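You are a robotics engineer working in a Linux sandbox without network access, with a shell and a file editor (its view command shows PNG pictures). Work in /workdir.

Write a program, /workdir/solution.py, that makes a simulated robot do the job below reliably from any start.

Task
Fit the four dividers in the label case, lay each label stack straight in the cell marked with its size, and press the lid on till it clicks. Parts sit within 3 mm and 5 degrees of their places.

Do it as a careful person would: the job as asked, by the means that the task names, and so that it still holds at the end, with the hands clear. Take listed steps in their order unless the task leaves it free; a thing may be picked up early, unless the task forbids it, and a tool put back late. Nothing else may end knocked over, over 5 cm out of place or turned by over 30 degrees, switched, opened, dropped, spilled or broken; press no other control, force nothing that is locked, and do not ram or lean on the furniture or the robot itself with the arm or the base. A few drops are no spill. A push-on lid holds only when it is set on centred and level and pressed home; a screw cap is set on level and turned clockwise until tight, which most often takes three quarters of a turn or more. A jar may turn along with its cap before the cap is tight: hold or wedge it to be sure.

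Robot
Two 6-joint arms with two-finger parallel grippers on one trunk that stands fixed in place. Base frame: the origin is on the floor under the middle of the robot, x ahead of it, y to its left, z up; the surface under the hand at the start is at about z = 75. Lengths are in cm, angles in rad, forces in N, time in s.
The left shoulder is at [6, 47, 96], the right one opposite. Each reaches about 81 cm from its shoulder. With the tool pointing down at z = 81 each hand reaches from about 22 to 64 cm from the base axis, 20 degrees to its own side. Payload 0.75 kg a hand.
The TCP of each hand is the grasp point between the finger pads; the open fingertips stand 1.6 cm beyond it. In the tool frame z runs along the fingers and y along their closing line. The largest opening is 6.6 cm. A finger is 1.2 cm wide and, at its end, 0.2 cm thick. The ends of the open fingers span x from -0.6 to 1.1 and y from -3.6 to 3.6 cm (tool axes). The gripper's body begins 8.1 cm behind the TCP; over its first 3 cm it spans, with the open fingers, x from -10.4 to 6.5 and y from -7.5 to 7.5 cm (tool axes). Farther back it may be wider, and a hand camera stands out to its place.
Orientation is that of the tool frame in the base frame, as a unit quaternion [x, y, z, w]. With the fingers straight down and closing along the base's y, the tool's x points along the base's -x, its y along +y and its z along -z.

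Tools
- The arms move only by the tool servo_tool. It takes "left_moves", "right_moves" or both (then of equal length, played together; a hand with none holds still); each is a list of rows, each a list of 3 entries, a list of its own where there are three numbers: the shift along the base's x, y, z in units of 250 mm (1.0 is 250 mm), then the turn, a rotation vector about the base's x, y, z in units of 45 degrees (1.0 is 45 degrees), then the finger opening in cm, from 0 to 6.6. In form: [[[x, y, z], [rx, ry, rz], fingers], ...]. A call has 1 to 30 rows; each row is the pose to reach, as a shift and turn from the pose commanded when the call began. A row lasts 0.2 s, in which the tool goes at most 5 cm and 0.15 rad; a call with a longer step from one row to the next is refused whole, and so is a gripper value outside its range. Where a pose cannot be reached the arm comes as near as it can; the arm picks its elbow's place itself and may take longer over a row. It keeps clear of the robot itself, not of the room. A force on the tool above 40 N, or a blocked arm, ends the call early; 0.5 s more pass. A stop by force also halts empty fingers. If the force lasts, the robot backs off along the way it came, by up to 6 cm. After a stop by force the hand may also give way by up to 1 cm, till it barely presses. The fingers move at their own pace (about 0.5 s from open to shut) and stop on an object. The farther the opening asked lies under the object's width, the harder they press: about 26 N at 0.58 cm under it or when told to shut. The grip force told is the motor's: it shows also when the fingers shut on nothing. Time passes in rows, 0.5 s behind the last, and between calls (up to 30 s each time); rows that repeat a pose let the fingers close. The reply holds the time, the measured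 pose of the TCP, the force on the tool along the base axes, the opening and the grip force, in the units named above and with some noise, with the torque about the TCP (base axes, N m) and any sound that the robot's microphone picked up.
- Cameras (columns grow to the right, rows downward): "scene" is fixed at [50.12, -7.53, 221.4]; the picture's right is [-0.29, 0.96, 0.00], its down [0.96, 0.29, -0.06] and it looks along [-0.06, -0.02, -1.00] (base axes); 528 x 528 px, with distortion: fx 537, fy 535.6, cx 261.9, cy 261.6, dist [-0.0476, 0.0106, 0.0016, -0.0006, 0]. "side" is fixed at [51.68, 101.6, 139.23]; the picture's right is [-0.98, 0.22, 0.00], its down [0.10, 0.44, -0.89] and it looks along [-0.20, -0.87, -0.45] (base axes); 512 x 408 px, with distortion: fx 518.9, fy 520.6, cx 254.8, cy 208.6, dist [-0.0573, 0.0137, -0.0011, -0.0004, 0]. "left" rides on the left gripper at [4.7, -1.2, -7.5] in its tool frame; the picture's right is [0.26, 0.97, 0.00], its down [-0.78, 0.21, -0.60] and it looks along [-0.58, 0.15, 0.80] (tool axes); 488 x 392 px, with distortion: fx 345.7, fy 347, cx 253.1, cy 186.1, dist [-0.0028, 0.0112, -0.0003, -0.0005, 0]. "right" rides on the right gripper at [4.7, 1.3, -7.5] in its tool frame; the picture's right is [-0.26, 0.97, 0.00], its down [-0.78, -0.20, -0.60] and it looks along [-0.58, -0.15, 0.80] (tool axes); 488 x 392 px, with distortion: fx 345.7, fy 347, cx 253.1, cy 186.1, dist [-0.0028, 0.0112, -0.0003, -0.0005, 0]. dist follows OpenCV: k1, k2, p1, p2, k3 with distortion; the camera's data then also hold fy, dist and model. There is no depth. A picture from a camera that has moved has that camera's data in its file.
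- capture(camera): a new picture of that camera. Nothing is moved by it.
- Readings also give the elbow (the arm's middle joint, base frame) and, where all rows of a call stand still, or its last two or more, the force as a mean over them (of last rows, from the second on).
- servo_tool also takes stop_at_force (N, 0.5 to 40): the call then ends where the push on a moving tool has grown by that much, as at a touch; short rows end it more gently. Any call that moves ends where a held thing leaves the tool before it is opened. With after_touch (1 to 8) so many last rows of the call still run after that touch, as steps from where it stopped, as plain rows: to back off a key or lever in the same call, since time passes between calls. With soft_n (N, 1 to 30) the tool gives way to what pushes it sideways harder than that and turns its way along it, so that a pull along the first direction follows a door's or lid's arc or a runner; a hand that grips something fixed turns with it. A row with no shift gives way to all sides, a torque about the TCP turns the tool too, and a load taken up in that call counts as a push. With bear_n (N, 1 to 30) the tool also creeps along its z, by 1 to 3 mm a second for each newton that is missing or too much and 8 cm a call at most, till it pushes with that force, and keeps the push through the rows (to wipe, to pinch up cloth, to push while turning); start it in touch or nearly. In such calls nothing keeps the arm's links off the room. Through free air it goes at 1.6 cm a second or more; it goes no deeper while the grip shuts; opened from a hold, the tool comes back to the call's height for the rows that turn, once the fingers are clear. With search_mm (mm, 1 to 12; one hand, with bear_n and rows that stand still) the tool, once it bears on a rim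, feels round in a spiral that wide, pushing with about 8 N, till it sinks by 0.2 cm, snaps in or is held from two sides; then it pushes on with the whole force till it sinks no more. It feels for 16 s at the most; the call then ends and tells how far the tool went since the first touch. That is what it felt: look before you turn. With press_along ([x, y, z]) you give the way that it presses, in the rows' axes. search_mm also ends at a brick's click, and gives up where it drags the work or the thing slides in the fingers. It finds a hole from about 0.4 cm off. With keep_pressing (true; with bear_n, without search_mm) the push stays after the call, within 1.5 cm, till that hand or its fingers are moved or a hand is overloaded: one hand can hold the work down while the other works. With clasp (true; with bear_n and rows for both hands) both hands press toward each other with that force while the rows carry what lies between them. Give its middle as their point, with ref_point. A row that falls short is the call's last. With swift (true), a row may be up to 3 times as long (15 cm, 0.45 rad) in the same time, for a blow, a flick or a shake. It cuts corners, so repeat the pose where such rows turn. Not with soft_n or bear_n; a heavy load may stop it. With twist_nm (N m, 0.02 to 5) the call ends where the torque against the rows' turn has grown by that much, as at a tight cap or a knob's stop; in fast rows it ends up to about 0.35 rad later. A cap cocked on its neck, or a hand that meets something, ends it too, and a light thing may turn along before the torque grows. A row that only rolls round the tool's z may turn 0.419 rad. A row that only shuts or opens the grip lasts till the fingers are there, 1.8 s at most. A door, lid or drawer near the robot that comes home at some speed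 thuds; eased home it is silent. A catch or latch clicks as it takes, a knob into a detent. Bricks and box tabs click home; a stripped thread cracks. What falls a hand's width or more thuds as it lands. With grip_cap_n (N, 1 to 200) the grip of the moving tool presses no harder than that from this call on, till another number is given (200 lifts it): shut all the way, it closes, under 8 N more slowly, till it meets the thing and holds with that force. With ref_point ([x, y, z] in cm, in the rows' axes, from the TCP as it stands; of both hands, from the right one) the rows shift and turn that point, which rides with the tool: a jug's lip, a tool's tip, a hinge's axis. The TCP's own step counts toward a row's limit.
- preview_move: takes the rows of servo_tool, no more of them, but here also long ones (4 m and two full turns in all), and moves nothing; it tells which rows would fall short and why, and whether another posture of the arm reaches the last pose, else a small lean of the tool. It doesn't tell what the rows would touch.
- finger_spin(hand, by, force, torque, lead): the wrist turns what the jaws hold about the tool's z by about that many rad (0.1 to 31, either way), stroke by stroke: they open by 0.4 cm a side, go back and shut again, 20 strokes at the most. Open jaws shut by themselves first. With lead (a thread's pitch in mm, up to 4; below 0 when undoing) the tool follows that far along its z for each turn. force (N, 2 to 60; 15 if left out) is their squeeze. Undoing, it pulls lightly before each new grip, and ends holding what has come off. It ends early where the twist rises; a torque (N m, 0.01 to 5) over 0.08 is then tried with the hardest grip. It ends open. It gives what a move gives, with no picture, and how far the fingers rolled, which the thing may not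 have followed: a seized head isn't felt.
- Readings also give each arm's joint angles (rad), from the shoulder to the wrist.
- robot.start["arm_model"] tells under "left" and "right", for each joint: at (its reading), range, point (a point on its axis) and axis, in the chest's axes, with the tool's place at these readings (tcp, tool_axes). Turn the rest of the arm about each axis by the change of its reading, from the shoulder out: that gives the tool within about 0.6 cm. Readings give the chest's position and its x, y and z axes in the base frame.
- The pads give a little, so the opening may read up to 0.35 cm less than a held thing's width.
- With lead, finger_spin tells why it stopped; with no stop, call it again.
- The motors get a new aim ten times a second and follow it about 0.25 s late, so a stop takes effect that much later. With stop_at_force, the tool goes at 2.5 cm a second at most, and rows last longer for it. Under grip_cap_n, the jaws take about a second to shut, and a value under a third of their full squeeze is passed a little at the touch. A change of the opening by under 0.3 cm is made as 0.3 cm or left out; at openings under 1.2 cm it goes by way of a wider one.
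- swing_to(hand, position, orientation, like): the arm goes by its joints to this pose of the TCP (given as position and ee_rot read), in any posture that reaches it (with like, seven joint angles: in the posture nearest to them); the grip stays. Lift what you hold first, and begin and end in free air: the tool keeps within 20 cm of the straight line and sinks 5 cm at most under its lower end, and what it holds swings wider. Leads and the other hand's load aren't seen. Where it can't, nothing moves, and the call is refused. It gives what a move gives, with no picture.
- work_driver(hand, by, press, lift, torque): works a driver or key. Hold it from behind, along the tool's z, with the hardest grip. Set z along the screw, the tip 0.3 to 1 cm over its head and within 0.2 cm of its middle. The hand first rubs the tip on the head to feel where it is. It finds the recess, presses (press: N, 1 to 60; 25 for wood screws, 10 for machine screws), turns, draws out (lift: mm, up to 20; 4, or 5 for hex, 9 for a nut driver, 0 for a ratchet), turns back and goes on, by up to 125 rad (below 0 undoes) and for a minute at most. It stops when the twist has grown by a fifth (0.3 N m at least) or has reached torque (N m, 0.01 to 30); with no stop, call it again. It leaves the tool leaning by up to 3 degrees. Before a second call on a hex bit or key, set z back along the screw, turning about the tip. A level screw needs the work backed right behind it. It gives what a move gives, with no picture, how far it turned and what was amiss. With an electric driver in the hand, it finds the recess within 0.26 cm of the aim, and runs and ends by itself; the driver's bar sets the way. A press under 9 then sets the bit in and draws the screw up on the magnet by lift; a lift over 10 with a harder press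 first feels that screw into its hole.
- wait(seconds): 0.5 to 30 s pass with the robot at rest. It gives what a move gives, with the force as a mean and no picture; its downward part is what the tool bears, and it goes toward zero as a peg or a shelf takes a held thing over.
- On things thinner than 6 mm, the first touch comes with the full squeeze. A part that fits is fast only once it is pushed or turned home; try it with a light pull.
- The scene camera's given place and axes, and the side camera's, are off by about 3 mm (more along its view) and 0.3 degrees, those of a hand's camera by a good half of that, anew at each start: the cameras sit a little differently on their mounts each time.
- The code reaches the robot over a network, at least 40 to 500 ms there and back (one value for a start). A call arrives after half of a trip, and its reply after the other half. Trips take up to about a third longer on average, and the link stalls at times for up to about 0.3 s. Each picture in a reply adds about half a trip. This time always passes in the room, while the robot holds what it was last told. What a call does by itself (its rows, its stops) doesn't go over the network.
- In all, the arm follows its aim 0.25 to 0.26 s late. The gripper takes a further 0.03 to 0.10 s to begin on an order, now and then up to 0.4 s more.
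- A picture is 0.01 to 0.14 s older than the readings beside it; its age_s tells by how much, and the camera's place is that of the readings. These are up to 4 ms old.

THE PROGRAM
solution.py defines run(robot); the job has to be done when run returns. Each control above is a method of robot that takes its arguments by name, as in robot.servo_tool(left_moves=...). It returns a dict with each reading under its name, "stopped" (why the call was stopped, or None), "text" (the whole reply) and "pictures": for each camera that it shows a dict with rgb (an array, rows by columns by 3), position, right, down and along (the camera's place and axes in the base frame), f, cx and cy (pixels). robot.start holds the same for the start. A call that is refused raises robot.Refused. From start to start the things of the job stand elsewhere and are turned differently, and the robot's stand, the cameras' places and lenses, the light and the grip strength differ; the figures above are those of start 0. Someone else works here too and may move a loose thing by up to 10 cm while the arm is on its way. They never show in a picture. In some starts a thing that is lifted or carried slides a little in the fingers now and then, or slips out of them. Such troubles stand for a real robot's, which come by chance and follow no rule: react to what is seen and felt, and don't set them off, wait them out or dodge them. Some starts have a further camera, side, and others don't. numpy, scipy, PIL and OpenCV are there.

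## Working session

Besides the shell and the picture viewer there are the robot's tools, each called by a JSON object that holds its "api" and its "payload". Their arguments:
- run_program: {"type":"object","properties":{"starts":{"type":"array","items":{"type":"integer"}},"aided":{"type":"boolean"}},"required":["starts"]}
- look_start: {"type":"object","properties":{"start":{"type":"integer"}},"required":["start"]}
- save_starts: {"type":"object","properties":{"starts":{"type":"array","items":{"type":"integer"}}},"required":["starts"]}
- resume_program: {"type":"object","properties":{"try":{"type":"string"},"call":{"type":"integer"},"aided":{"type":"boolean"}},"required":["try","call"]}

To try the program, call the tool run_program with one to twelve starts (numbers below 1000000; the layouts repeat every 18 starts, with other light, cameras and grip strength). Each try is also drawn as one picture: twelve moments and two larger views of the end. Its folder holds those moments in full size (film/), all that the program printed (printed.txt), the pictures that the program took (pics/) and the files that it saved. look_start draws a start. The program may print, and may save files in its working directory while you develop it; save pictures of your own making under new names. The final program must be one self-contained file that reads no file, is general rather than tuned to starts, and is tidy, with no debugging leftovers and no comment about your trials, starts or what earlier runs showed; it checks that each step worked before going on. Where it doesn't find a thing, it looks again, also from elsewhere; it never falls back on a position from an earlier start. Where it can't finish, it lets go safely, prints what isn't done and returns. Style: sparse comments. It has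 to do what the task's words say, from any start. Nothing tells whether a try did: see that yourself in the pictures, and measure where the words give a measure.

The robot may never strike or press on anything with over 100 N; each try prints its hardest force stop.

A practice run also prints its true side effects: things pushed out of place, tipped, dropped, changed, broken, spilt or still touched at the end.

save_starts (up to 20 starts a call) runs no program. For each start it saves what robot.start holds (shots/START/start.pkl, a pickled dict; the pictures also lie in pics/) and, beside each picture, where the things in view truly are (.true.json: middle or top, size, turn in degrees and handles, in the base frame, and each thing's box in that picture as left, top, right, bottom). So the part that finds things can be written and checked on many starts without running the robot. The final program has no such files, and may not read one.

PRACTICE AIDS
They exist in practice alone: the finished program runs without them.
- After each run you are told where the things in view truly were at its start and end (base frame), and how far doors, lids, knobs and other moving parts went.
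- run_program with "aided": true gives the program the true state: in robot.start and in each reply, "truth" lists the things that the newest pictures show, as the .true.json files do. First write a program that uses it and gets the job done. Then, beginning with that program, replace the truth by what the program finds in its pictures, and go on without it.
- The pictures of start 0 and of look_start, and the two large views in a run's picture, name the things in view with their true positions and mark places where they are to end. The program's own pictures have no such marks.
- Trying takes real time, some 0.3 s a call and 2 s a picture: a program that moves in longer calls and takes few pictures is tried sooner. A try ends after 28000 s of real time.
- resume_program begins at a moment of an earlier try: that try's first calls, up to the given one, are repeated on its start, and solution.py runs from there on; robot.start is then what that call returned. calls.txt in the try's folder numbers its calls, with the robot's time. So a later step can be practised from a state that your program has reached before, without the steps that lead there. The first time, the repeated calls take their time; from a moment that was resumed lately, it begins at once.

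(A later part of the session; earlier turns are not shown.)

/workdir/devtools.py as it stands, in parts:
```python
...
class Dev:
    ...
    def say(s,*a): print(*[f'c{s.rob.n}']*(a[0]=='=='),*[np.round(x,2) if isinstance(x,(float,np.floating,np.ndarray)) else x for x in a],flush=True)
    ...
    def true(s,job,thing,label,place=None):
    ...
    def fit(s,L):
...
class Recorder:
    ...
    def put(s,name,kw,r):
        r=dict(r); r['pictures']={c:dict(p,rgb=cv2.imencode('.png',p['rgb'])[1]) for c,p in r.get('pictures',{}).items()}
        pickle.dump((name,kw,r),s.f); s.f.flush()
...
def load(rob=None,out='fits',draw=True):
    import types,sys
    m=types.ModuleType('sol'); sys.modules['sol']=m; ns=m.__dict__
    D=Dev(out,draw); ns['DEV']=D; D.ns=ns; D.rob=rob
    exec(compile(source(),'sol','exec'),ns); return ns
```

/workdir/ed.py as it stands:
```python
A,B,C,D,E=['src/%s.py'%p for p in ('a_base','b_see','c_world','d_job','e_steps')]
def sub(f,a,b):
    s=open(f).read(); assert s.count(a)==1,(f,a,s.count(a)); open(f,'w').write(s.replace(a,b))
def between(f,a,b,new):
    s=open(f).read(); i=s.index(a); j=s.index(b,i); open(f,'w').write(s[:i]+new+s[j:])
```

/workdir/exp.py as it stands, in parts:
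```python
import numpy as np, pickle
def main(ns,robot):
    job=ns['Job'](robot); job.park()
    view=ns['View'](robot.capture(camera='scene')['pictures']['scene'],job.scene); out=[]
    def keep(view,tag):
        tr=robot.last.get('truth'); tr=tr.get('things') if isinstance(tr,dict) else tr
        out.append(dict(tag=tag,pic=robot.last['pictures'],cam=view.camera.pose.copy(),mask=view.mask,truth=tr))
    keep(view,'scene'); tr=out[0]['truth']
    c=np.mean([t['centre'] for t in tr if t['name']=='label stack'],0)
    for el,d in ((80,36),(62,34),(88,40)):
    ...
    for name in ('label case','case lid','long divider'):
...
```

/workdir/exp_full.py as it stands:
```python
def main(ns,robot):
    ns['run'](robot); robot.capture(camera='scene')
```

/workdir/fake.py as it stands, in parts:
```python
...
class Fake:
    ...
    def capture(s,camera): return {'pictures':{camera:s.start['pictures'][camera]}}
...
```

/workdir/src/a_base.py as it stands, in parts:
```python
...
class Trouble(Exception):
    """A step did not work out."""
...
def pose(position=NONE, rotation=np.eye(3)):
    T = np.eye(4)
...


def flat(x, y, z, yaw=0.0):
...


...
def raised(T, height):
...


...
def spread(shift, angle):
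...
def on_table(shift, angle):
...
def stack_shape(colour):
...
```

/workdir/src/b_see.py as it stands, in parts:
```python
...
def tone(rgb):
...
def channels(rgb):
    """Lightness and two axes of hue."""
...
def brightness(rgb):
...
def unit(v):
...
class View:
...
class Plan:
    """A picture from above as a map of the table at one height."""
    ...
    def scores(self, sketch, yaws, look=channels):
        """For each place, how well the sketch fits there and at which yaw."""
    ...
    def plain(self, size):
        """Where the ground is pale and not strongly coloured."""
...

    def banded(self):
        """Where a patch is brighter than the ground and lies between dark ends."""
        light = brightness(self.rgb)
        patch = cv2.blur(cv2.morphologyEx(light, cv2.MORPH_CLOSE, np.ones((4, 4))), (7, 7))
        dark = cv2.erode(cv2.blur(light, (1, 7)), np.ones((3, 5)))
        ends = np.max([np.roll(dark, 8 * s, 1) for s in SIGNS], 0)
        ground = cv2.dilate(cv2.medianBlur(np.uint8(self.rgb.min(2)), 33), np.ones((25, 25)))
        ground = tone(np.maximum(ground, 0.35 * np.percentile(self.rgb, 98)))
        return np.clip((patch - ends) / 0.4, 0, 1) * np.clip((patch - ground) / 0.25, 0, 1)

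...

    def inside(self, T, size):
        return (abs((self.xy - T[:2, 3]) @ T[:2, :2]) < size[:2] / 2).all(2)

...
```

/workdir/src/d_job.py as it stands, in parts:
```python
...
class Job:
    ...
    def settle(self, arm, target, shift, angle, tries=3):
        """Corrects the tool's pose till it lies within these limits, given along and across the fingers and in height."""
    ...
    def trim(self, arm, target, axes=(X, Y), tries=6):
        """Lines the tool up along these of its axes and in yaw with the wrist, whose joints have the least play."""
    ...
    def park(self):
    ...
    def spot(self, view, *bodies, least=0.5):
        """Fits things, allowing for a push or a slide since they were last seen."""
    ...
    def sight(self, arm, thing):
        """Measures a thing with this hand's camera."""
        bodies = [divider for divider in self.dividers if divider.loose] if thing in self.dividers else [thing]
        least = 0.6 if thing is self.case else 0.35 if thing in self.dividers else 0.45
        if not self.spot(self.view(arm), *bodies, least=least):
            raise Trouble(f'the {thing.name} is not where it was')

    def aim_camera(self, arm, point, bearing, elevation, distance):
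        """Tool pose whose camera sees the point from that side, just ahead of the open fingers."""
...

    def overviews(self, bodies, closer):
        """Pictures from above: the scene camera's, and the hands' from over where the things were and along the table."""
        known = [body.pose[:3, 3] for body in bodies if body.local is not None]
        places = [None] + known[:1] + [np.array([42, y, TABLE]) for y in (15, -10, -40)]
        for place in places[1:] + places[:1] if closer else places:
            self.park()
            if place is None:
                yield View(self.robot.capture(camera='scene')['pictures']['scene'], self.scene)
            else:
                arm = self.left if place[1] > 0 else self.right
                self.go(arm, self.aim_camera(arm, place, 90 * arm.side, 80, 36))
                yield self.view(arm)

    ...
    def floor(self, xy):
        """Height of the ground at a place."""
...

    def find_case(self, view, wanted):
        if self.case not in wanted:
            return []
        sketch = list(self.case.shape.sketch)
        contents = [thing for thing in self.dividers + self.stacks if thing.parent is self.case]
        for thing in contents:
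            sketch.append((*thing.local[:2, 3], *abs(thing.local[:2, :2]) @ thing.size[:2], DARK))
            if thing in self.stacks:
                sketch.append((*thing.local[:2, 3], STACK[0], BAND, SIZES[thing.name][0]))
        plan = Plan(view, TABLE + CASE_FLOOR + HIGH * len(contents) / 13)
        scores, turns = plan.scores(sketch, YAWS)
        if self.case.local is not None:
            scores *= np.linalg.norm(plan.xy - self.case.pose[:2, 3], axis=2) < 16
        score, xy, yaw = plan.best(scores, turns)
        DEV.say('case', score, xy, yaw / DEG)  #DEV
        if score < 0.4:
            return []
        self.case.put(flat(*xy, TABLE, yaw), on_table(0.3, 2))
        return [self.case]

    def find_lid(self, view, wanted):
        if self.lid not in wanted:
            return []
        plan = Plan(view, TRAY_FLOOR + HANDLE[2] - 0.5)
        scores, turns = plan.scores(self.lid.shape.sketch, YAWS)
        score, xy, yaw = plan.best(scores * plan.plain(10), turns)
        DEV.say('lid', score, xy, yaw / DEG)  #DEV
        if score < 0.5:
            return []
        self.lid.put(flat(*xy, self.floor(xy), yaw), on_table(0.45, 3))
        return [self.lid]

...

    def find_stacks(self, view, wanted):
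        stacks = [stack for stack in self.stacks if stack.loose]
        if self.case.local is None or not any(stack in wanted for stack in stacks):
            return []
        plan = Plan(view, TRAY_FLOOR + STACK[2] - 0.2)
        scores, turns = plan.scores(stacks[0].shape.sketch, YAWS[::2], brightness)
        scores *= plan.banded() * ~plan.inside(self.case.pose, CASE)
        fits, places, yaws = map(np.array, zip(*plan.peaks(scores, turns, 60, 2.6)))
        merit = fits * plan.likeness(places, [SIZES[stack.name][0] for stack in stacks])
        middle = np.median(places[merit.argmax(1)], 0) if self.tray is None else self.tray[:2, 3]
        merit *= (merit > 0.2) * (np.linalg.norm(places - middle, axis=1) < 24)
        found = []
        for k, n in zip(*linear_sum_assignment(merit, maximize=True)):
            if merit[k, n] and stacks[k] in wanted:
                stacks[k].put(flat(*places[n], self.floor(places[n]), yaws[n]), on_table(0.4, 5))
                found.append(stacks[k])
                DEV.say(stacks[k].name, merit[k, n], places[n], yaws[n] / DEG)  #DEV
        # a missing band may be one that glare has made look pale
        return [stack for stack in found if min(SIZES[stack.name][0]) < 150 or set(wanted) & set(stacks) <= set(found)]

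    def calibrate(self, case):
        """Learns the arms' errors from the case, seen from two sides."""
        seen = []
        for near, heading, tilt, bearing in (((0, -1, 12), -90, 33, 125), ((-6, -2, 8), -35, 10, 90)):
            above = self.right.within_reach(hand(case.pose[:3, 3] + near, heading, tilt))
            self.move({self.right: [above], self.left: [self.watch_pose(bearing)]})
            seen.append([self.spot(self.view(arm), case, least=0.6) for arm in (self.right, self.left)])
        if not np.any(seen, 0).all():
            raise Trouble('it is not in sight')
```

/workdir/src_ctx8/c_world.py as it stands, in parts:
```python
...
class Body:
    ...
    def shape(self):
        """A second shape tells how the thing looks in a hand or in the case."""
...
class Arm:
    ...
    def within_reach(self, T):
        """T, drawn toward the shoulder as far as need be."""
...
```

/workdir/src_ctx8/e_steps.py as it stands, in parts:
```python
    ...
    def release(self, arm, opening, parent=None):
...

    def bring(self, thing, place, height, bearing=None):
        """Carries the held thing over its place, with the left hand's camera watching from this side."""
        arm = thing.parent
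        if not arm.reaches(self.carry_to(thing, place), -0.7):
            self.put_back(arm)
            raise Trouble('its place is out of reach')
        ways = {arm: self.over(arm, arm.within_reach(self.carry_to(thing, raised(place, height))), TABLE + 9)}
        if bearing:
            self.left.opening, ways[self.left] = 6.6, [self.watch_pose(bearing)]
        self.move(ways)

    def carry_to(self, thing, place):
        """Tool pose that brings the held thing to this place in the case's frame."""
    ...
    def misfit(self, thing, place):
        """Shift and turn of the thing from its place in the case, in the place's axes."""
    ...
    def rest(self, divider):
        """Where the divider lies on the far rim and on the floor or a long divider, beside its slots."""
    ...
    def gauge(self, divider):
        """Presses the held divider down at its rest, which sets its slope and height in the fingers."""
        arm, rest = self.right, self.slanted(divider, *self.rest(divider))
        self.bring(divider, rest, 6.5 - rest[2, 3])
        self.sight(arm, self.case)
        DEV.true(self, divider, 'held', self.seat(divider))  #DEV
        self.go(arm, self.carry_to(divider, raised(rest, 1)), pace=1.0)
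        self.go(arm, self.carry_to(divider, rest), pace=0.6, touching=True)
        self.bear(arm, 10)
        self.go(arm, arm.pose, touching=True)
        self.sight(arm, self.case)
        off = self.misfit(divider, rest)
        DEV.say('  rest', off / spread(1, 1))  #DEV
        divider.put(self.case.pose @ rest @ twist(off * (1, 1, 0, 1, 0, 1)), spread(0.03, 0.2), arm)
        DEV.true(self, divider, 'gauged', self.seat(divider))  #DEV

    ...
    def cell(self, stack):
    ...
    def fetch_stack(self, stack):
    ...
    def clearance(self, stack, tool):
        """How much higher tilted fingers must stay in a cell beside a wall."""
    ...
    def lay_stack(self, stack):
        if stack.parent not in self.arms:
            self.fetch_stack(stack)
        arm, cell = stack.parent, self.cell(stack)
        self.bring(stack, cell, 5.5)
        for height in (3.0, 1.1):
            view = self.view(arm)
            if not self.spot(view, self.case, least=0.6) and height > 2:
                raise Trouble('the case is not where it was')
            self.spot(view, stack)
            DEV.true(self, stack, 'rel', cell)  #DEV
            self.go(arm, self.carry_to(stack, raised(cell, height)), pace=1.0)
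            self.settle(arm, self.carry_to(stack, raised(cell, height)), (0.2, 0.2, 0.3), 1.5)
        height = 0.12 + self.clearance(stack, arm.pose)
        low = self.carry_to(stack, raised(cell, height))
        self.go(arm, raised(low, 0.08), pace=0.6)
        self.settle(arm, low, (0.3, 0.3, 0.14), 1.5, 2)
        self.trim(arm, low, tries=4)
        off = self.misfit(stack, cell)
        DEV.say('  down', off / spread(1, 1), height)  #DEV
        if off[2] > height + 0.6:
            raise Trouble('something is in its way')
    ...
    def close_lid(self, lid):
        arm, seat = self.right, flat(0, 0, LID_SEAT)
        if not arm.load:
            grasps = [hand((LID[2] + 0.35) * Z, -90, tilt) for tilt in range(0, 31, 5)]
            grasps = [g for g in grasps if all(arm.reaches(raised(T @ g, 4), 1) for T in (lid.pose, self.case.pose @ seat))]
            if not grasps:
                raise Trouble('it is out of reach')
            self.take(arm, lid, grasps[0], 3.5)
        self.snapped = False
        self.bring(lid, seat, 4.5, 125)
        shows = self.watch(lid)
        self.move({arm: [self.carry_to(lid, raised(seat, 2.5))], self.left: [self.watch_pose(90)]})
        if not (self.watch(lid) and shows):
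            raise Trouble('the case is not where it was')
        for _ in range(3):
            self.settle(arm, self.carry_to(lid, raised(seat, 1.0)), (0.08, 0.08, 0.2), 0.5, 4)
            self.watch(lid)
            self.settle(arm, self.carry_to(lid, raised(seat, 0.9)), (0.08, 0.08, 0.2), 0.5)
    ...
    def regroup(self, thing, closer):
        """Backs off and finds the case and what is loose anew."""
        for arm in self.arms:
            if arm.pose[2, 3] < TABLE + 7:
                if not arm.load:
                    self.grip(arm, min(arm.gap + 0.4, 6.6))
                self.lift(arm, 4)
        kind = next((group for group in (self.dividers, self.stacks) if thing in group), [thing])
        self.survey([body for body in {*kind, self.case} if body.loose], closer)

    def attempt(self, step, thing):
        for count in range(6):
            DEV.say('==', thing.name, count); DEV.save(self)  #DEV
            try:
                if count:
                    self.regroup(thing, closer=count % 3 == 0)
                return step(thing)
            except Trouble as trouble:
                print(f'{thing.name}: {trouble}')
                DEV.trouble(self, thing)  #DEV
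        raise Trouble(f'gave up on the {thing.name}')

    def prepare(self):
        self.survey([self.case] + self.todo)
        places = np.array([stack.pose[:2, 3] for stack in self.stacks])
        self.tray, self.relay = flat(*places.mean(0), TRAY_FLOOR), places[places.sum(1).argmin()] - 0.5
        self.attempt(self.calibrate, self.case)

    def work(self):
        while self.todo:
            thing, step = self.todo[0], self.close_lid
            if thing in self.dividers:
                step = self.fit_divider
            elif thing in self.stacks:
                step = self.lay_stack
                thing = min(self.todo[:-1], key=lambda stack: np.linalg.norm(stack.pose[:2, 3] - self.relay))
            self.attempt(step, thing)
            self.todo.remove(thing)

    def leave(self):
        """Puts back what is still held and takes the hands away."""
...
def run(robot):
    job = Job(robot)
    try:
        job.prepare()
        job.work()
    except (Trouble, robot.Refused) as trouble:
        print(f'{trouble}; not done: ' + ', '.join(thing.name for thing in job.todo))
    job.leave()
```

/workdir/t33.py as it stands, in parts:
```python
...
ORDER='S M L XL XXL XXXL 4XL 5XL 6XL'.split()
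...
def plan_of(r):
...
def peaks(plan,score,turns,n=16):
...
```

```bash
cd /workdir && export OMP_NUM_THREADS=1 && cat > t38.py <<'EOF'
from t33 import *
for r in R:
    if r['name'] not in sys.argv[1:]: continue
    plan=plan_of(r); s,t=plan.scores(stack_shape((1,1,1)).sketch,YAWS[::2],brightness); b=plan.banded()
    light = brightness(plan.rgb)
    patch = cv2.blur(cv2.morphologyEx(light, cv2.MORPH_CLOSE, np.ones((4, 4))), (7, 7))
    dark = cv2.erode(cv2.blur(light, (1, 7)), np.ones((3, 5)))
    ends = np.max([np.roll(dark, 8 * s, 1) for s in SIGNS], 0)
    ground = cv2.dilate(cv2.medianBlur(np.uint8(plan.rgb.min(2)), 33), np.ones((25, 25)))
    ground = tone(np.maximum(ground, 0.35 * np.percentile(plan.rgb, 98)))
    hue = cv2.blur(channels(plan.rgb), (9, 7))[..., 1:]; g=np.median(hue[(abs(hue).max(2) < 0.2) & plan.plain(2)], 0)
    mid=r['T'].mean(0); print(r['name'],'ground hue',g,'tray hue',hue[tuple(np.int32((mid+[3,4]-plan.ORIGIN)*4))])
    for sc,xy,yaw in plan.peaks(s*b*(np.linalg.norm(plan.xy-mid,axis=2)<24)*~plan.inside(r['case'],CASE),t,13,2.6):
        at=tuple(np.int32((xy-plan.ORIGIN)*4)); d=np.linalg.norm(r['T']-xy,axis=1)
        print('  %5s'%(ORDER[d.argmin()] if d.min()<2.2 else '-'),xy-mid,'%.2f ncc %.2f ends %.2f ground %.2f'%(sc,s[at],(patch-ends)[at],(patch-ground)[at]),hue[at]-g,plan.rgb[at].round())
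EOF
python t38.py 1181scene start262_2 2038scene start1221_171
```

```text
start262_2 ground hue [0.06 0.11] tray hue [0.04 0.09]
     XL [-5.98 -7.72] 0.66 ncc 0.66 ends 0.85 ground 0.63 [0.53 0.31] [248. 158. 146.]
      S [ 0.27 -7.97] 0.62 ncc 0.62 ends 0.85 ground 0.57 [-0.    0.97] [184. 164.  42.]
   XXXL [ 6.27 -7.97] 0.60 ncc 0.60 ends 0.81 ground 0.38 [ 0.22 -0.34] [198. 155. 207.]
      L [6.27 0.53] 0.60 ncc 0.60 ends 0.84 ground 0.40 [-0.37 -0.66] [108. 145. 204.]
    6XL [0.27 0.28] 0.60 ncc 0.60 ends 0.84 ground 0.47 [-0.04 -0.07] [197. 191. 184.]
    5XL [-5.98  0.28] 0.59 ncc 0.59 ends 0.77 ground 0.36 [-0.52 -0.31] [144. 217. 204.]
    XXL [6.27 8.53] 0.58 ncc 0.58 ends 0.78 ground 0.57 [0.45 1.12] [216. 118.  37.]
    4XL [0.27 8.53] 0.56 ncc 0.56 ends 0.83 ground 0.51 [0.31 0.03] [189. 118. 126.]
      M [-5.73  8.28] 0.56 ncc 0.56 ends 0.75 ground 0.32 [-0.35  0.12] [205. 239. 190.]
      - [ -3.48 -11.72] 0.44 ncc 0.50 ends 0.41 ground 0.22 [-0.02 -0.02] [159. 153. 142.]
      - [-6.98  4.28] 0.37 ncc 0.49 ends 0.56 ground 0.19 [-0.02 -0.02] [168. 161. 150.]
      - [  8.77 -11.72] 0.35 ncc 0.52 ends 0.50 ground 0.17 [-0.02 -0.03] [161. 154. 145.]
      - [  3.02 -11.72] 0.35 ncc 0.49 ends 0.40 ground 0.18 [-0.02 -0.03] [160. 156. 145.]
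start1221_171 ground hue [0.01 0.02] tray hue [-0.02 -0.04]
      S [ 0.19 -8.09] 0.89 ncc 0.89 ends 0.84 ground 0.41 [0.02 0.89] [185. 173.  55.]
    5XL [-6.56 -0.59] 0.88 ncc 0.88 ends 0.83 ground 0.30 [-0.56 -0.35] [ 93. 182. 186.]
     XL [-5.81 -8.34] 0.86 ncc 0.86 ends 0.80 ground 0.49 [0.56 0.33] [239. 135. 129.]
    XXL [4.69 8.66] 0.84 ncc 0.84 ends 0.85 ground 0.37 [0.42 0.98] [233. 145.  63.]
    6XL [-0.56  0.16] 0.84 ncc 0.84 ends 0.96 ground 0.39 [-0.01 -0.02] [238. 238. 238.]
      L [5.69 0.66] 0.82 ncc 0.82 ends 0.77 ground 0.37 [-0.36 -0.63] [121. 165. 235.]
   XXXL [ 6.19 -7.59] 0.82 ncc 0.82 ends 0.76 ground 0.34 [ 0.24 -0.37] [155. 111. 197.]
    4XL [-1.06  8.16] 0.79 ncc 0.79 ends 0.85 ground 0.38 [ 0.25 -0.03] [225. 174. 199.]
      - [-16.56   0.91] 0.39 ncc 0.42 ends 0.40 ground 0.23 [-0.02 -0.05] [150. 150. 154.]
      - [ 13.44 -16.09] 0.27 ncc 0.67 ends 0.16 ground 0.38 [0.33 1.09] [228. 155.  55.]
      - [ 4.94 -3.59] 0.20 ncc 0.61 ends 0.56 ground 0.08 [-0.03 -0.07] [153. 156. 161.]
      M [-6.31  7.91] 0.18 ncc 0.50 ends 0.74 ground 0.09 [-0.2   0.07] [115. 138. 112.]
      - [0.44 4.16] 0.17 ncc 0.41 ends 0.53 ground 0.10 [-0.03 -0.06] [160. 164. 169.]
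1181scene ground hue [0.02 0.04] tray hue [-0.01  0.  ]
     XL [-6.74 -7.66] 0.73 ncc 0.73 ends 0.92 ground 0.52 [0.06 0.02] [245. 229. 224.]
      S [-0.74 -8.16] 0.73 ncc 0.73 ends 0.88 ground 0.49 [0.01 0.19] [226. 219. 176.]
   XXXL [ 5.26 -8.41] 0.69 ncc 0.69 ends 0.73 ground 0.39 [ 0.1 -0.2] [193. 168. 210.]
      L [ 6.01 -0.16] 0.69 ncc 0.69 ends 0.73 ground 0.38 [-0.22 -0.47] [144. 174. 224.]
    XXL [6.51 7.84] 0.67 ncc 0.67 ends 0.73 ground 0.43 [0.43 0.84] [184. 106.  47.]
    6XL [0.01 0.09] 0.67 ncc 0.67 ends 0.80 ground 0.37 [-0.01 -0.01] [185. 183. 178.]
    4XL [0.51 8.09] 0.67 ncc 0.67 ends 0.70 ground 0.32 [0.29 0.03] [173. 116. 131.]
    5XL [-6.24  0.34] 0.66 ncc 0.66 ends 0.75 ground 0.31 [-0.28 -0.17] [162. 215. 211.]
      M [-5.74  8.59] 0.64 ncc 0.64 ends 0.75 ground 0.25 [-0.26  0.1 ] [185. 222. 182.]
      - [ 13.26 -15.91] 0.22 ncc 0.64 ends 0.14 ground 0.41 [0.31 0.82] [206. 143.  69.]
      - [-6.24  4.59] 0.15 ncc 0.56 ends 0.50 ground 0.07 [-0.02 -0.03] [156. 156. 155.]
      - [-6.49 12.34] 0.14 ncc 0.37 ends 0.42 ground 0.10 [-0.02 -0.03] [156. 156. 154.]
      - [15.01 10.34] 0.14 ncc 0.41 ends 0.14 ground 0.89 [0.29 1.1 ] [195. 134.  40.]
2038scene ground hue [0.03 0.09] tray hue [0.02 0.05]
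    XXL [5.28 8.75] 0.46 ncc 0.46 ends 0.41 ground 0.26 [0.19 0.8 ] [244. 191.  83.]
     XL [-5.72 -8.5 ] 0.44 ncc 0.52 ends 0.39 ground 0.21 [0.35 0.2 ] [239. 176. 163.]
      S [ 0.03 -8.25] 0.43 ncc 0.50 ends 0.47 ground 0.22 [-0.01  0.51] [235. 231. 115.]
   XXXL [ 6.28 -7.75] 0.42 ncc 0.53 ends 0.53 ground 0.20 [ 0.21 -0.28] [238. 202. 246.]
    5XL [-6.22 -0.25] 0.39 ncc 0.48 ends 0.52 ground 0.20 [-0.32 -0.25] [217. 254. 254.]
      L [6.03 0.75] 0.39 ncc 0.46 ends 0.51 ground 0.21 [-0.38 -0.53] [122. 185. 238.]
    6XL [-0.22  0.  ] 0.36 ncc 0.50 ends 0.47 ground 0.18 [-0.02 -0.09] [253. 253. 252.]
      M [-6.72  8.  ] 0.35 ncc 0.48 ends 0.55 ground 0.18 [-0.23  0.05] [240. 254. 237.]
      - [ -3.97 -12.5 ] 0.33 ncc 0.56 ends 0.66 ground 0.15 [-0.01 -0.04] [227. 223. 215.]
    4XL [-0.72  8.25] 0.33 ncc 0.46 ends 0.44 ground 0.18 [ 0.06 -0.08] [236. 209. 219.]
      - [ -1.22 -12.25] 0.30 ncc 0.47 ends 0.47 ground 0.16 [-0.01 -0.04] [236. 232. 223.]
      - [ -7.22 -12.75] 0.29 ncc 0.56 ends 0.79 ground 0.13 [-0.01 -0.05] [223. 218. 210.]
      - [  4.53 -12.  ] 0.29 ncc 0.52 ends 0.51 ground 0.14 [-0.01 -0.05] [229. 226. 219.]
```

```bash
cd /workdir && export OMP_NUM_THREADS=1 && python - <<'EOF'
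from ed import *
between(B,"    def banded(self):","    def inside(self, T, size):",'''    def hue(self):
        hue = cv2.blur(channels(self.rgb), (9, 7))[..., 1:]
        return hue - 0.6 * np.median(hue[(abs(hue).max(2) < 0.2) & self.plain(2)], 0)

    def banded(self):
        """Where a patch between dark ends is brighter or more coloured than the ground."""
        light = brightness(self.rgb)
        patch = cv2.blur(cv2.morphologyEx(light, cv2.MORPH_CLOSE, np.ones((4, 4))), (7, 7))
        dark = cv2.erode(cv2.blur(light, (1, 7)), np.ones((3, 5)))
        ends = np.max([np.roll(dark, 8 * s, 1) for s in SIGNS], 0)
        ground = cv2.dilate(cv2.medianBlur(np.uint8(self.rgb[..., 1]), 33), np.ones((25, 25)))
        ground = tone(np.maximum(ground, 0.45 * np.percentile(self.rgb, 98)))
        colour = np.linalg.norm(self.hue(), axis=2)
        return np.clip((patch - ends) / 0.4, 0, 1) * np.clip((patch - ground + colour - 0.05) / 0.25, 0, 1)

    def likeness(self, places, colours):
        """How near the hue at each place is to each colour, which glare may pale."""
        got = self.hue()[tuple(np.int32((places - self.ORIGIN) * self.SCALE).T)]
        full = channels(colours)[:, None, 1:]
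        strength = np.minimum(np.maximum((got * unit(full)).sum(2), 0.16), 1.1 * np.linalg.norm(full, axis=2))
        miss = np.linalg.norm(got - strength[..., None] * unit(full), axis=2)
        return 1 / (1 + (miss / (0.08 + 0.12 * strength)) ** 3)

''')
between(D,"    def find_stacks(self","    def calibrate",'''    def find_stacks(self, view, wanted):
        stacks = [stack for stack in self.stacks if stack in wanted]
        if not stacks or self.case.local is None:
            return []
        plan = Plan(view, TRAY_FLOOR + STACK[2] - 0.2)
        scores, turns = plan.scores(stacks[0].shape.sketch, YAWS[::2], brightness)
        scores *= plan.banded() * ~plan.inside(self.case.pose, CASE)
        for stack in self.stacks:
            if stack.loose and stack not in stacks:
                scores *= ~plan.inside(stack.pose, 1.5 * STACK)
        fits, places, yaws = map(np.array, zip(*plan.peaks(scores, turns, 60, 2.6)))
        merit = fits * plan.likeness(places, [SIZES[stack.name][0] for stack in stacks])
        if self.tray is None:
            self.tray = flat(*np.median(places[merit.argmax(1)], 0), TRAY_FLOOR)
        merit *= (merit > 0.2) * (np.linalg.norm(places - self.tray[:2, 3], axis=1) < 24)
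        found = []
        for k, n in zip(*linear_sum_assignment(merit, maximize=True)):
            if merit[k, n]:
                stacks[k].put(flat(*places[n], self.floor(places[n]), yaws[n]), on_table(0.4, 5))
                found.append(stacks[k])
                DEV.say(stacks[k].name, merit[k, n], places[n], yaws[n] / DEG)  #DEV
        # a missing band may be one that glare has made look pale
        return [stack for stack in found if found == stacks or min(SIZES[stack.name][0]) < 150]

''')
EOF
time python t35.py
```

```text
shots/2002 XL:---- 6XL:0.78?!10.1 5XL:0.23
shots/2038 M:0.35 6XL:0.30
start282_398 XXL:----
start1046_366 XXL:0.83!4.4 4XL:0.55!4.4
start1104_359 4XL:----
start1221_398 XXL:0.85!2.2 4XL:0.51!2.2
start1221_402 XXL:0.85!2.3 4XL:0.51!2.3
1181tray80 6XL:0.24
1181tray62 M:0.26
2000tray80 5XL:0.33
2002scene XL:---- 6XL:0.78?!10.2 5XL:0.24
2002tray62 M:---- 6XL:0.50?!10.0
2010tray80 5XL:0.29
2010tray62 M:---- XL:0.42!1.3 6XL:0.58?!10.6
2014tray80 L:----
2014tray62 XL:0.44!1.3
2014tray88 L:0.35!6.0 XXXL:0.22 6XL:0.37!20.0
2037tray80 5XL:0.33
2037tray62 M:---- 6XL:0.32?!10.0
2038scene XXL:0.30 6XL:0.25? 4XL:----
2038tray62 M:---- 6XL:0.53?!10.1
2039tray62 M:0.33
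2039tray88 L:0.37
real	1m0.701s
user	0m57.874s
sys	0m0.476s
```

```bash
cd /workdir && export OMP_NUM_THREADS=1 && python - <<'EOF'
from ed import *
between(D,"    def overviews(self","    def find_case(self",'''    def kin(self, thing):
        """The loose things of the same kind."""
        kind = next((group for group in (self.dividers, self.stacks) if thing in group), [thing])
        return [body for body in kind if body.loose]

    def overview(self, place=None, elevation=80):
        """A picture from above: the scene camera's, or a hand's from over a place."""
        self.park()
        if place is None:
            return View(self.robot.capture(camera='scene')['pictures']['scene'], self.scene)
        arm = self.left if place[1] > 0 else self.right
        self.go(arm, self.aim_camera(arm, place, 90 * arm.side, elevation, 38))
        return self.view(arm)

    def overviews(self, missing, closer):
        if not closer:
            yield self.overview()
        for elevation in (88, 70):
            known = [body.pose[:3, 3] for body in self.kin(missing[0]) if body.local is not None]
            if known:
                yield self.overview(np.mean(known, 0), elevation)
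        yield self.overview()
        for y in (15, -10, -40):
            yield self.overview(np.array([42, y, TABLE]))

    def survey(self, bodies, closer=False):
        """Finds things anew, looking from elsewhere for those that do not show."""
        missing = list(bodies)
        for view in self.overviews(missing, closer):
            for find in (self.find_case, self.find_dividers, self.find_lid, self.find_stacks):
                for body in find(view, missing):
                    missing.remove(body)
            if not missing:
                return
        raise Trouble('not found: ' + ', '.join(body.name for body in missing))

    def floor(self, xy):
        """Height of the ground at a place."""
        for T, size in ((self.rack, RACK), (self.tray, TRAY)):
            if T is not None and (abs((xy - T[:2, 3]) @ T[:2, :2]) < size / 2).all():
                return TRAY_FLOOR
        return TABLE

''')
sub(D,"        if self.lid not in wanted:\n","        if self.lid not in wanted or self.rack is None:\n")
sub(D,"        if not stacks or self.case.local is None:\n","        if not stacks:\n")
sub(D,"""        if self.tray is None:
            self.tray = flat(*np.median(places[merit.argmax(1)], 0), TRAY_FLOOR)
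        merit *= (merit > 0.2) * (np.linalg.norm(places - self.tray[:2, 3], axis=1) < 24)
""","""        merit *= merit > 0.2
        if self.tray is None:
            if merit.any(1).mean() < 0.5:
                return []
            self.tray = flat(*np.median(places[merit.argmax(1)[merit.any(1)]], 0), TRAY_FLOOR)
        merit *= np.linalg.norm(places - self.tray[:2, 3], axis=1) < 24
""")
sub(E,"""        kind = next((group for group in (self.dividers, self.stacks) if thing in group), [thing])
        self.survey([body for body in {*kind, self.case} if body.loose], closer)
""","""        self.survey(dict.fromkeys(self.kin(thing) + [self.case]), closer)
""")
sub(E,"            except Trouble as trouble:\n                print(f'{thing.name}","            except (Trouble, self.robot.Refused) as trouble:\n                print(f'{thing.name}")
between(E,"    def prepare(self):","    def work(self):",'''    def prepare(self):
        self.survey([self.case])
        self.attempt(self.calibrate, self.case)
        self.survey(self.todo)
        self.relay = min((stack.pose[:2, 3] for stack in self.stacks), key=sum) - 0.5

''')
sub(E,"""    job.leave()""","""    finally:
        job.leave()""")
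# stacks: look from where the case shows
sub(E,"def bring(self, thing, place, height, bearing=None):","def bring(self, thing, place, offset, bearing=None):")
sub(E,"self.carry_to(thing, raised(place, height))), TABLE + 9)}","self.carry_to(thing, pose(offset) @ place)), TABLE + 9)}")
sub(E,"self.bring(divider, rest, 6.5 - rest[2, 3])","self.bring(divider, rest, (6.5 - rest[2, 3]) * Z)")
sub(E,"self.bring(lid, seat, 4.5, 125)","self.bring(lid, seat, 4.5 * Z, 125)")
between(E,"        self.bring(stack, cell, 5.5)","        height = 0.12 + self.clearance",'''        inward = -Y * cell[1, 3] * (cell[1, 3] * arm.side > 0)  # over the arm's own row its camera sees little of the case
        self.bring(stack, cell, inward + 5.5 * Z)
        self.sight(arm, self.case)
        for height in (4.5, 3.0, 1.1)[not inward.any():]:
            self.spot(self.view(arm), stack)
''')
EOF
grep -n "def lay_stack" -A42 src/e_steps.py
```

```text
285:    def lay_stack(self, stack):
286-        if stack.parent not in self.arms:
287-            self.fetch_stack(stack)
288-        arm, cell = stack.parent, self.cell(stack)
289-        inward = -Y * cell[1, 3] * (cell[1, 3] * arm.side > 0)  # over the arm's own row its camera sees little of the case
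290-        self.bring(stack, cell, inward + 5.5 * Z)
291-        self.sight(arm, self.case)
292-        for height in (4.5, 3.0, 1.1)[not inward.any():]:
293-            self.spot(self.view(arm), stack)
294-        height = 0.12 + self.clearance(stack, arm.pose)
295-        low = self.carry_to(stack, raised(cell, height))
296-        self.go(arm, raised(low, 0.08), pace=0.6)
297-        self.settle(arm, low, (0.3, 0.3, 0.14), 1.5, 2)
298-        self.trim(arm, low, tries=4)
299-        off = self.misfit(stack, cell)
300-        DEV.say('  down', off / spread(1, 1), height)  #DEV
301-        if off[2] > height + 0.6:
302-            raise Trouble('something is in its way')
303-        self.release(arm, arm.gap + (0.4 if cell[0, 3] else 0.8), self.case)
304-        stack.put(self.case.pose @ cell @ flat(*off[:2], 0, off[5]), on_table(0.15, 2), self.case)
305-        arm.opening = 6.6
306-        self.lift(arm, 3, 4)
307-        view = self.view(arm)
308-        self.spot(view, self.case, least=0.6)
309-        if not self.spot(view, stack):
310-            raise Trouble('it does not show in its cell')
311-        DEV.true(self, stack, 'placed', cell)  #DEV
312-        off = self.misfit(stack, cell)
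313-        if np.hypot(*off[:2]) > 0.21 or abs(off[5]) > 3.5 * DEG:
314-            raise Trouble('it lies askew')
315-
316-    # ---- lid
317-
318-    def close_lid(self, lid):
319-        arm, seat = self.right, flat(0, 0, LID_SEAT)
320-        if not arm.load:
321-            grasps = [hand((LID[2] + 0.35) * Z, -90, tilt) for tilt in range(0, 31, 5)]
322-            grasps = [g for g in grasps if all(arm.reaches(raised(T @ g, 4), 1) for T in (lid.pose, self.case.pose @ seat))]
323-            if not grasps:
324-                raise Trouble('it is out of reach')
325-            self.take(arm, lid, grasps[0], 3.5)
326-        self.snapped = False
327-        self.bring(lid, seat, 4.5 * Z, 125)
```

```bash
cd /workdir && export OMP_NUM_THREADS=1 && python - <<'EOF'
from ed import *
sub(D,'''        """Measures a thing with this hand's camera."""
        bodies = [divider for divider in self.dividers if divider.loose] if thing in self.dividers else [thing]
        least = 0.6 if thing is self.case else 0.35 if thing in self.dividers else 0.45
        if not self.spot(self.view(arm), *bodies, least=least):
            raise Trouble(f'the {thing.name} is not where it was')
''','''        """Measures a thing with this hand's camera; gives the view."""
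        view, bodies = self.view(arm), self.kin(thing) if thing in self.dividers else [thing]
        least = 0.6 if thing is self.case else 0.35 if thing in self.dividers else 0.45
        if not self.spot(view, *bodies, least=least):
            raise Trouble(f'the {thing.name} is not where it was')
        return view
''')
between(E,"    def lay_stack(self","    # ---- lid",'''    def lower(self, stack, height):
        arm, target = stack.parent, self.carry_to(stack, raised(self.cell(stack), height))
        self.go(arm, target, pace=1.0)
        self.settle(arm, target, (0.2, 0.2, 0.3), 1.5)

    def lay_stack(self, stack):
        if stack.parent not in self.arms:
            self.fetch_stack(stack)
        arm, cell = stack.parent, self.cell(stack)
        inward = -Y * cell[1, 3] * (cell[1, 3] * arm.side > 0)  # over its own row, an arm sees little of the case
        self.bring(stack, cell, inward + 5.5 * Z)
        self.spot(self.sight(arm, self.case), stack)
        DEV.true(self, stack, 'rel', cell)  #DEV
        if inward.any():
            self.bring(stack, cell, 5.5 * Z)
        self.lower(stack, 3.0)
        view = self.view(arm)
        self.world.fit(view, [self.case], least=0.6)
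        self.spot(view, stack)
        DEV.true(self, stack, 'rel', cell)  #DEV
        self.lower(stack, 1.1)
        height = 0.12 + self.clearance(stack, arm.pose)
        low = self.carry_to(stack, raised(cell, height))
        self.go(arm, raised(low, 0.08), pace=0.6)
        self.settle(arm, low, (0.3, 0.3, 0.14), 1.5, 2)
        self.trim(arm, low, tries=4)
        off = self.misfit(stack, cell)
        DEV.say('  down', off / spread(1, 1), height)  #DEV
        if off[2] > height + 0.6:
            raise Trouble('something is in its way')
        self.release(arm, arm.gap + (0.4 if cell[0, 3] else 0.8), self.case)
        stack.put(self.case.pose @ cell @ flat(*off[:2], 0, off[5]), on_table(0.15, 2), self.case)
        arm.opening = 6.6
        self.go(arm, arm.within_reach(pose(0.7 * inward + 3 * Z) @ arm.pose), pace=3)
        if not self.spot(self.sight(arm, self.case), stack):
            raise Trouble('it does not show in its cell')
        DEV.true(self, stack, 'placed', cell)  #DEV
        off = self.misfit(stack, cell)
        if np.hypot(*off[:2]) > 0.21 or abs(off[5]) > 3.5 * DEG:
            raise Trouble('it lies askew')

''')
EOF
cp exp_full.py exp.py; python -c "
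import devtools; devtools.load(None,'/tmp/fits')"
```

```text
(no output)
```

{"api": "run_program", "payload": {"starts": [1104,1181,1221,2002,2038,2014], "aided": true}}

```text
start 1104: the program ran to its end; ended at 596 s after 465 calls; force stops 0; side effects: none; picture: runs/024_start1104/film.png
truly, at the start (base frame, cm): label case middle [41.8, -1.1, 76.5], turned -91.0 degrees; long divider middle [46.5, -17.1, 76.4], turned -3.0 degrees; short divider middle [46.3, -20.6, 76.4], turned -3.0 degrees; long divider middle [46.1, -24.1, 76.4], turned -3.0 degrees; short divider middle [45.9, -27.6, 76.4], turned -3.0 degrees; label stack middle [42.9, 16.0, 76.5], turned -91.0 degrees; label stack middle [38.3, 32.8, 76.5], turned -98.0 degrees; label stack middle [49.7, 23.8, 76.5], turned -97.0 degrees; label stack middle [36.8, 16.7, 76.5], turned -101.0 degrees; label stack middle [50.5, 31.9, 76.5], turned -88.0 degrees; label stack middle [49.0, 15.5, 76.5], turned -99.0 degrees; label stack middle [44.4, 32.3, 76.5], turned -88.0 degrees; label stack middle [37.6, 24.6, 76.5], turned -90.0 degrees; label stack middle [43.6, 24.2, 76.5], turned -95.0 degrees; case lid middle [45.1, -41.2, 77.0], turned -93.0 degrees; label stack tray middle [43.6, 24.2, 75.6], turned -95.0 degrees
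truly, at the end (base frame, cm): label case middle [41.0, 0.1, 76.5], turned -95.0 degrees; long divider middle [43.5, -0.2, 76.4], turned -96.0 degrees; short divider middle [41.3, 3.1, 76.4], turned -5.0 degrees; long divider middle [38.4, 0.3, 76.4], turned -95.0 degrees; short divider middle [40.6, -3.0, 76.4], turned -5.0 degrees; label stack middle [46.6, 5.6, 76.5], turned -96.0 degrees; label stack middle [46.1, -0.4, 76.5], turned -95.0 degrees; label stack middle [45.3, -6.5, 76.5], turned -96.0 degrees; label stack middle [41.5, 6.1, 76.5], turned -96.0 degrees; label stack middle [41.0, 0.2, 76.5], turned -95.0 degrees; label stack middle [40.4, -6.0, 76.5], turned -96.0 degrees; label stack middle [36.5, 6.7, 76.5], turned -95.0 degrees; label stack middle [35.9, 0.5, 76.5], turned -96.0 degrees; label stack middle [35.2, -5.5, 76.5], turned -96.0 degrees; case lid middle [41.0, 0.1, 79.0], turned -95.0 degrees; label stack tray middle [43.6, 24.2, 75.6], turned -95.0 degrees

start 1181: the program ran to its end; ended at 671 s after 524 calls; force stops 0; side effects: none; picture: runs/024_start1181/film.png
truly, at the start (base frame, cm): label case middle [50.0, -11.8, 76.5], turned -96.0 degrees; long divider middle [49.4, -28.3, 76.4], turned 1.0 degrees; short divider middle [49.5, -31.8, 76.4], turned 1.0 degrees; long divider middle [49.6, -35.3, 76.4], turned 1.0 degrees; short divider middle [49.6, -38.8, 76.4], turned 1.0 degrees; label stack middle [49.5, 5.7, 76.5], turned -89.0 degrees; label stack middle [44.4, 22.4, 76.5], turned -97.0 degrees; label stack middle [56.1, 13.7, 76.5], turned -95.0 degrees; label stack middle [43.4, 6.2, 76.5], turned -100.0 degrees; label stack middle [56.6, 21.8, 76.5], turned -87.0 degrees;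 label stack middle [55.5, 5.4, 76.5], turned -97.0 degrees; label stack middle [50.5, 22.0, 76.5], turned -87.0 degrees; label stack middle [43.9, 14.1, 76.5], turned -89.0 degrees; label stack middle [50.0, 13.9, 76.5], turned -94.0 degrees; case lid middle [49.9, -52.4, 77.0], turned -89.0 degrees; label stack tray middle [50.0, 13.9, 75.6], turned -94.0 degrees
truly, at the end (base frame, cm): label case middle [48.4, -11.3, 76.5], turned -99.0 degrees; long divider middle [50.9, -11.7, 76.4], turned -99.0 degrees; short divider middle [48.8, -8.3, 76.4], turned -9.0 degrees; long divider middle [45.8, -10.9, 76.4], turned -99.0 degrees; short divider middle [47.9, -14.3, 76.4], turned -9.0 degrees; label stack middle [54.2, -6.1, 76.5], turned -99.0 degrees; label stack middle [53.6, -12.1, 76.5], turned -99.0 degrees; label stack middle [52.5, -18.0, 76.5], turned -99.0 degrees; label stack middle [49.2, -5.3, 76.5], turned -98.0 degrees; label stack middle [48.4, -11.3, 76.5], turned -99.0 degrees; label stack middle [47.5, -17.4, 76.5], turned -99.0 degrees; label stack middle [44.3, -4.6, 76.5], turned -98.0 degrees; label stack middle [43.5, -10.6, 76.5], turned -99.0 degrees; label stack middle [42.7, -16.6, 76.5], turned -98.0 degrees; case lid middle [48.4, -11.3, 79.0], turned -99.0 degrees

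start 1221: the program ran to its end; ended at 853 s after 579 calls; force stops 0; side effects: none; picture: runs/024_start1221/film.png
truly, at the start (base frame, cm): label case middle [32.2, -1.0, 76.5], turned -91.0 degrees; long divider middle [35.4, -16.1, 76.4], turned 2.0 degrees; short divider middle [35.5, -19.6, 76.4], turned 2.0 degrees; long divider middle [35.6, -23.1, 76.4], turned 2.0 degrees; short divider middle [35.7, -26.6, 76.4], turned 2.0 degrees; label stack middle [33.7, 15.6, 76.5], turned -81.0 degrees; label stack middle [26.3, 31.4, 76.5], turned -88.0 degrees; label stack middle [39.1, 24.5, 76.5], turned -87.0 degrees; label stack middle [27.6, 15.3, 76.5], turned -92.0 degrees; label stack middle [38.5, 32.6, 76.5], turned -78.0 degrees; label stack middle [39.8, 16.2, 76.5], turned -89.0 degrees; label stack middle [32.4, 31.9, 76.5], turned -79.0 degrees; label stack middle [27.0, 23.2, 76.5], turned -81.0 degrees; label stack middle [33.1, 23.9, 76.5], turned -85.0 degrees; case lid middle [36.0, -40.2, 77.0], turned -88.0 degrees; pink rag middle [52.0, 0.7, 75.2], its own corners [[48.3, 5.8, 75.0], [47.9, -4.4, 75.1], [51.8, -6.4, 75.4], [58.6, 5.8, 75.4]], 75% lying open
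truly, at the end (base frame, cm): label case middle [27.6, -0.3, 76.5], turned -101.0 degrees; long divider middle [30.1, -0.7, 76.4], turned -101.0 degrees; short divider middle [28.2, 2.7, 76.4], turned -11.0 degrees; long divider middle [25.1, 0.3, 76.4], turned -101.0 degrees; short divider middle [27.0, -3.3, 76.4], turned -11.0 degrees; label stack middle [33.8, 4.7, 76.5], turned -102.0 degrees; label stack middle [26.5, 31.7, 76.5], turned -89.0 degrees; label stack middle [39.2, 24.7, 76.5], turned -88.0 degrees; label stack middle [28.8, 5.6, 76.5], turned -101.0 degrees; label stack middle [38.6, 32.8, 76.5], turned -79.0 degrees; label stack middle [39.8, 16.4, 76.5], turned -90.0 degrees; label stack middle [32.5, 32.2, 76.5], turned -79.0 degrees; label stack middle [22.5, 0.7, 76.5], turned -101.0 degrees; label stack middle [33.2, 24.1, 76.5], turned -86.0 degrees; case lid middle [36.0, -40.0, 77.0], turned -88.0 degrees; label stack tray middle [33.1, 24.1, 75.6], turned -86.0 degrees

start 2002: the program ran to its end; ended at 856 s after 569 calls; force stops 0; side effects: none; picture: runs/024_start2002/film.png
truly, at the start (base frame, cm): label case middle [52.3, -11.8, 76.5], turned -94.0 degrees; long divider middle [50.7, -26.8, 76.4], turned -1.0 degrees; short divider middle [50.7, -30.3, 76.4], turned -1.0 degrees; long divider middle [50.6, -33.8, 76.4], turned -1.0 degrees; short divider middle [50.6, -37.3, 76.4], turned -1.0 degrees; label stack middle [48.9, 5.8, 76.5], turned -82.0 degrees; label stack middle [41.9, 21.7, 76.5], turned -90.0 degrees; label stack middle [54.6, 14.5, 76.5], turned -88.0 degrees; label stack middle [42.8, 5.6, 76.5], turned -93.0 degrees; label stack middle [54.1, 22.6, 76.5], turned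 -80.0 degrees; label stack middle [55.0, 6.2, 76.5], turned -90.0 degrees; label stack middle [48.0, 22.1, 76.5], turned -80.0 degrees; label stack middle [42.4, 13.5, 76.5], turned -82.0 degrees; label stack middle [48.5, 14.0, 76.5], turned -87.0 degrees; case lid middle [50.4, -50.9, 77.0], turned -91.0 degrees; label stack tray middle [48.5, 14.0, 75.6], turned -87.0 degrees
truly, at the end (base frame, cm): label case middle [49.7, -10.3, 76.5], turned -98.0 degrees; long divider middle [52.2, -10.6, 76.4], turned -98.0 degrees; short divider middle [50.1, -7.2, 76.4], turned -8.0 degrees; long divider middle [47.1, -9.9, 76.4], turned -98.0 degrees; short divider middle [49.2, -13.3, 76.4], turned -8.0 degrees; label stack middle [55.5, -4.9, 76.5], turned -99.0 degrees; label stack middle [54.8, -11.0, 76.5], turned -98.0 degrees; label stack middle [54.0, -17.0, 76.5], turned -98.0 degrees; label stack middle [50.5, -4.1, 76.5], turned -98.0 degrees; label stack middle [49.7, -10.3, 76.5], turned -98.0 degrees; label stack middle [48.8, -16.3, 76.5], turned -98.0 degrees; label stack middle [45.4, -3.7, 76.5], turned -97.0 degrees; label stack middle [44.7, -9.5, 76.5], turned -99.0 degrees; label stack middle [43.8, -15.7, 76.5], turned -99.0 degrees; case lid middle [49.7, -10.3, 79.0], turned -98.0 degrees

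start 2038: the program ran to its end; ended at 811 s after 578 calls; force stops 0; side effects: none; picture: runs/024_start2038/film.png
truly, at the start (base frame, cm): label case middle [52.3, -11.9, 76.5], turned -94.0 degrees; long divider middle [50.7, -26.8, 76.4], turned -1.0 degrees; short divider middle [50.7, -30.3, 76.4], turned -1.0 degrees; long divider middle [50.6, -33.8, 76.4], turned -1.0 degrees; short divider middle [50.6, -37.3, 76.4], turned -1.0 degrees; label stack middle [48.9, 5.8, 76.5], turned -82.0 degrees; label stack middle [41.9, 21.7, 76.5], turned -90.0 degrees; label stack middle [54.6, 14.5, 76.5], turned -88.0 degrees; label stack middle [42.8, 5.6, 76.5], turned -93.0 degrees; label stack middle [54.1, 22.6, 76.5], turned -80.0 degrees; label stack middle [55.0, 6.2, 76.5], turned -90.0 degrees; label stack middle [48.0, 22.1, 76.5], turned -80.0 degrees; label stack middle [42.4, 13.5, 76.5], turned -82.0 degrees; label stack middle [48.5, 14.0, 76.5], turned -87.0 degrees; case lid middle [50.4, -50.9, 77.0], turned -91.0 degrees; label stack tray middle [48.5, 14.0, 75.6], turned -87.0 degrees
truly, at the end (base frame, cm): label case middle [48.8, -12.4, 76.5], turned -97.0 degrees; long divider middle [51.3, -12.7, 76.4], turned -97.0 degrees; short divider middle [49.2, -9.3, 76.4], turned -7.0 degrees; long divider middle [46.2, -12.0, 76.4], turned -97.0 degrees; short divider middle [48.4, -15.4, 76.4], turned -7.0 degrees; label stack middle [54.8, -7.0, 76.5], turned -97.0 degrees; label stack middle [54.0, -13.0, 76.5], turned -98.0 degrees; label stack middle [53.0, -19.0, 76.5], turned -97.0 degrees; label stack middle [49.6, -6.3, 76.5], turned -98.0 degrees; label stack middle [48.9, -12.4, 76.5], turned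 -98.0 degrees; label stack middle [48.0, -18.4, 76.5], turned -97.0 degrees; label stack middle [44.6, -5.6, 76.5], turned -97.0 degrees; label stack middle [44.0, -11.5, 76.5], turned -97.0 degrees; label stack middle [43.0, -17.9, 76.5], turned -97.0 degrees; case lid middle [48.8, -12.4, 79.0], turned -98.0 degrees

start 2014: the program ran to its end; ended at 869 s after 579 calls; force stops 0; side effects: none; picture: runs/024_start2014/film.png
truly, at the start (base frame, cm): label case middle [53.3, -11.3, 76.5], turned -91.0 degrees; long divider middle [52.7, -26.2, 76.4], turned 0.0 degrees; short divider middle [52.7, -29.7, 76.4], turned 0.0 degrees; long divider middle [52.7, -33.2, 76.4], turned 0.0 degrees; short divider middle [52.7, -36.7, 76.4], turned 0.0 degrees; label stack middle [55.1, 6.1, 76.5], turned -90.0 degrees; label stack middle [50.4, 22.9, 76.5], turned -98.0 degrees; label stack middle [61.9, 14.0, 76.5], turned -96.0 degrees; label stack middle [49.0, 6.8, 76.5], turned -101.0 degrees; label stack middle [62.5, 22.0, 76.5], turned -88.0 degrees; label stack middle [61.2, 5.7, 76.5], turned -98.0 degrees; label stack middle [56.4, 22.4, 76.5], turned -88.0 degrees; label stack middle [49.7, 14.6, 76.5], turned -90.0 degrees; label stack middle [55.8, 14.3, 76.5], turned -95.0 degrees; case lid middle [52.7, -50.3, 77.0], turned -90.0 degrees; label stack tray middle [55.8, 14.3, 75.6], turned -95.0 degrees
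truly, at the end (base frame, cm): label case middle [48.5, -11.8, 76.5], turned -95.0 degrees; long divider middle [51.1, -12.0, 76.4], turned -95.0 degrees; short divider middle [48.8, -8.7, 76.4], turned -5.0 degrees; long divider middle [46.0, -11.5, 76.4], turned -95.0 degrees; short divider middle [48.3, -14.8, 76.4], turned -5.0 degrees; label stack middle [53.9, -6.1, 76.5], turned -95.0 degrees; label stack middle [53.6, -12.3, 76.5], turned -95.0 degrees; label stack middle [52.9, -18.3, 76.5], turned -95.0 degrees; label stack middle [48.9, -5.7, 76.5], turned -94.0 degrees; label stack middle [48.4, -11.7, 76.5], turned -95.0 degrees; label stack middle [48.0, -17.9, 76.5], turned -95.0 degrees; label stack middle [44.0, -5.4, 76.5], turned -94.0 degrees; label stack middle [43.4, -11.5, 76.5], turned -95.0 degrees; label stack middle [43.0, -17.4, 76.5], turned -95.0 degrees; case lid middle [48.5, -11.8, 79.0], turned -95.0 degrees
```

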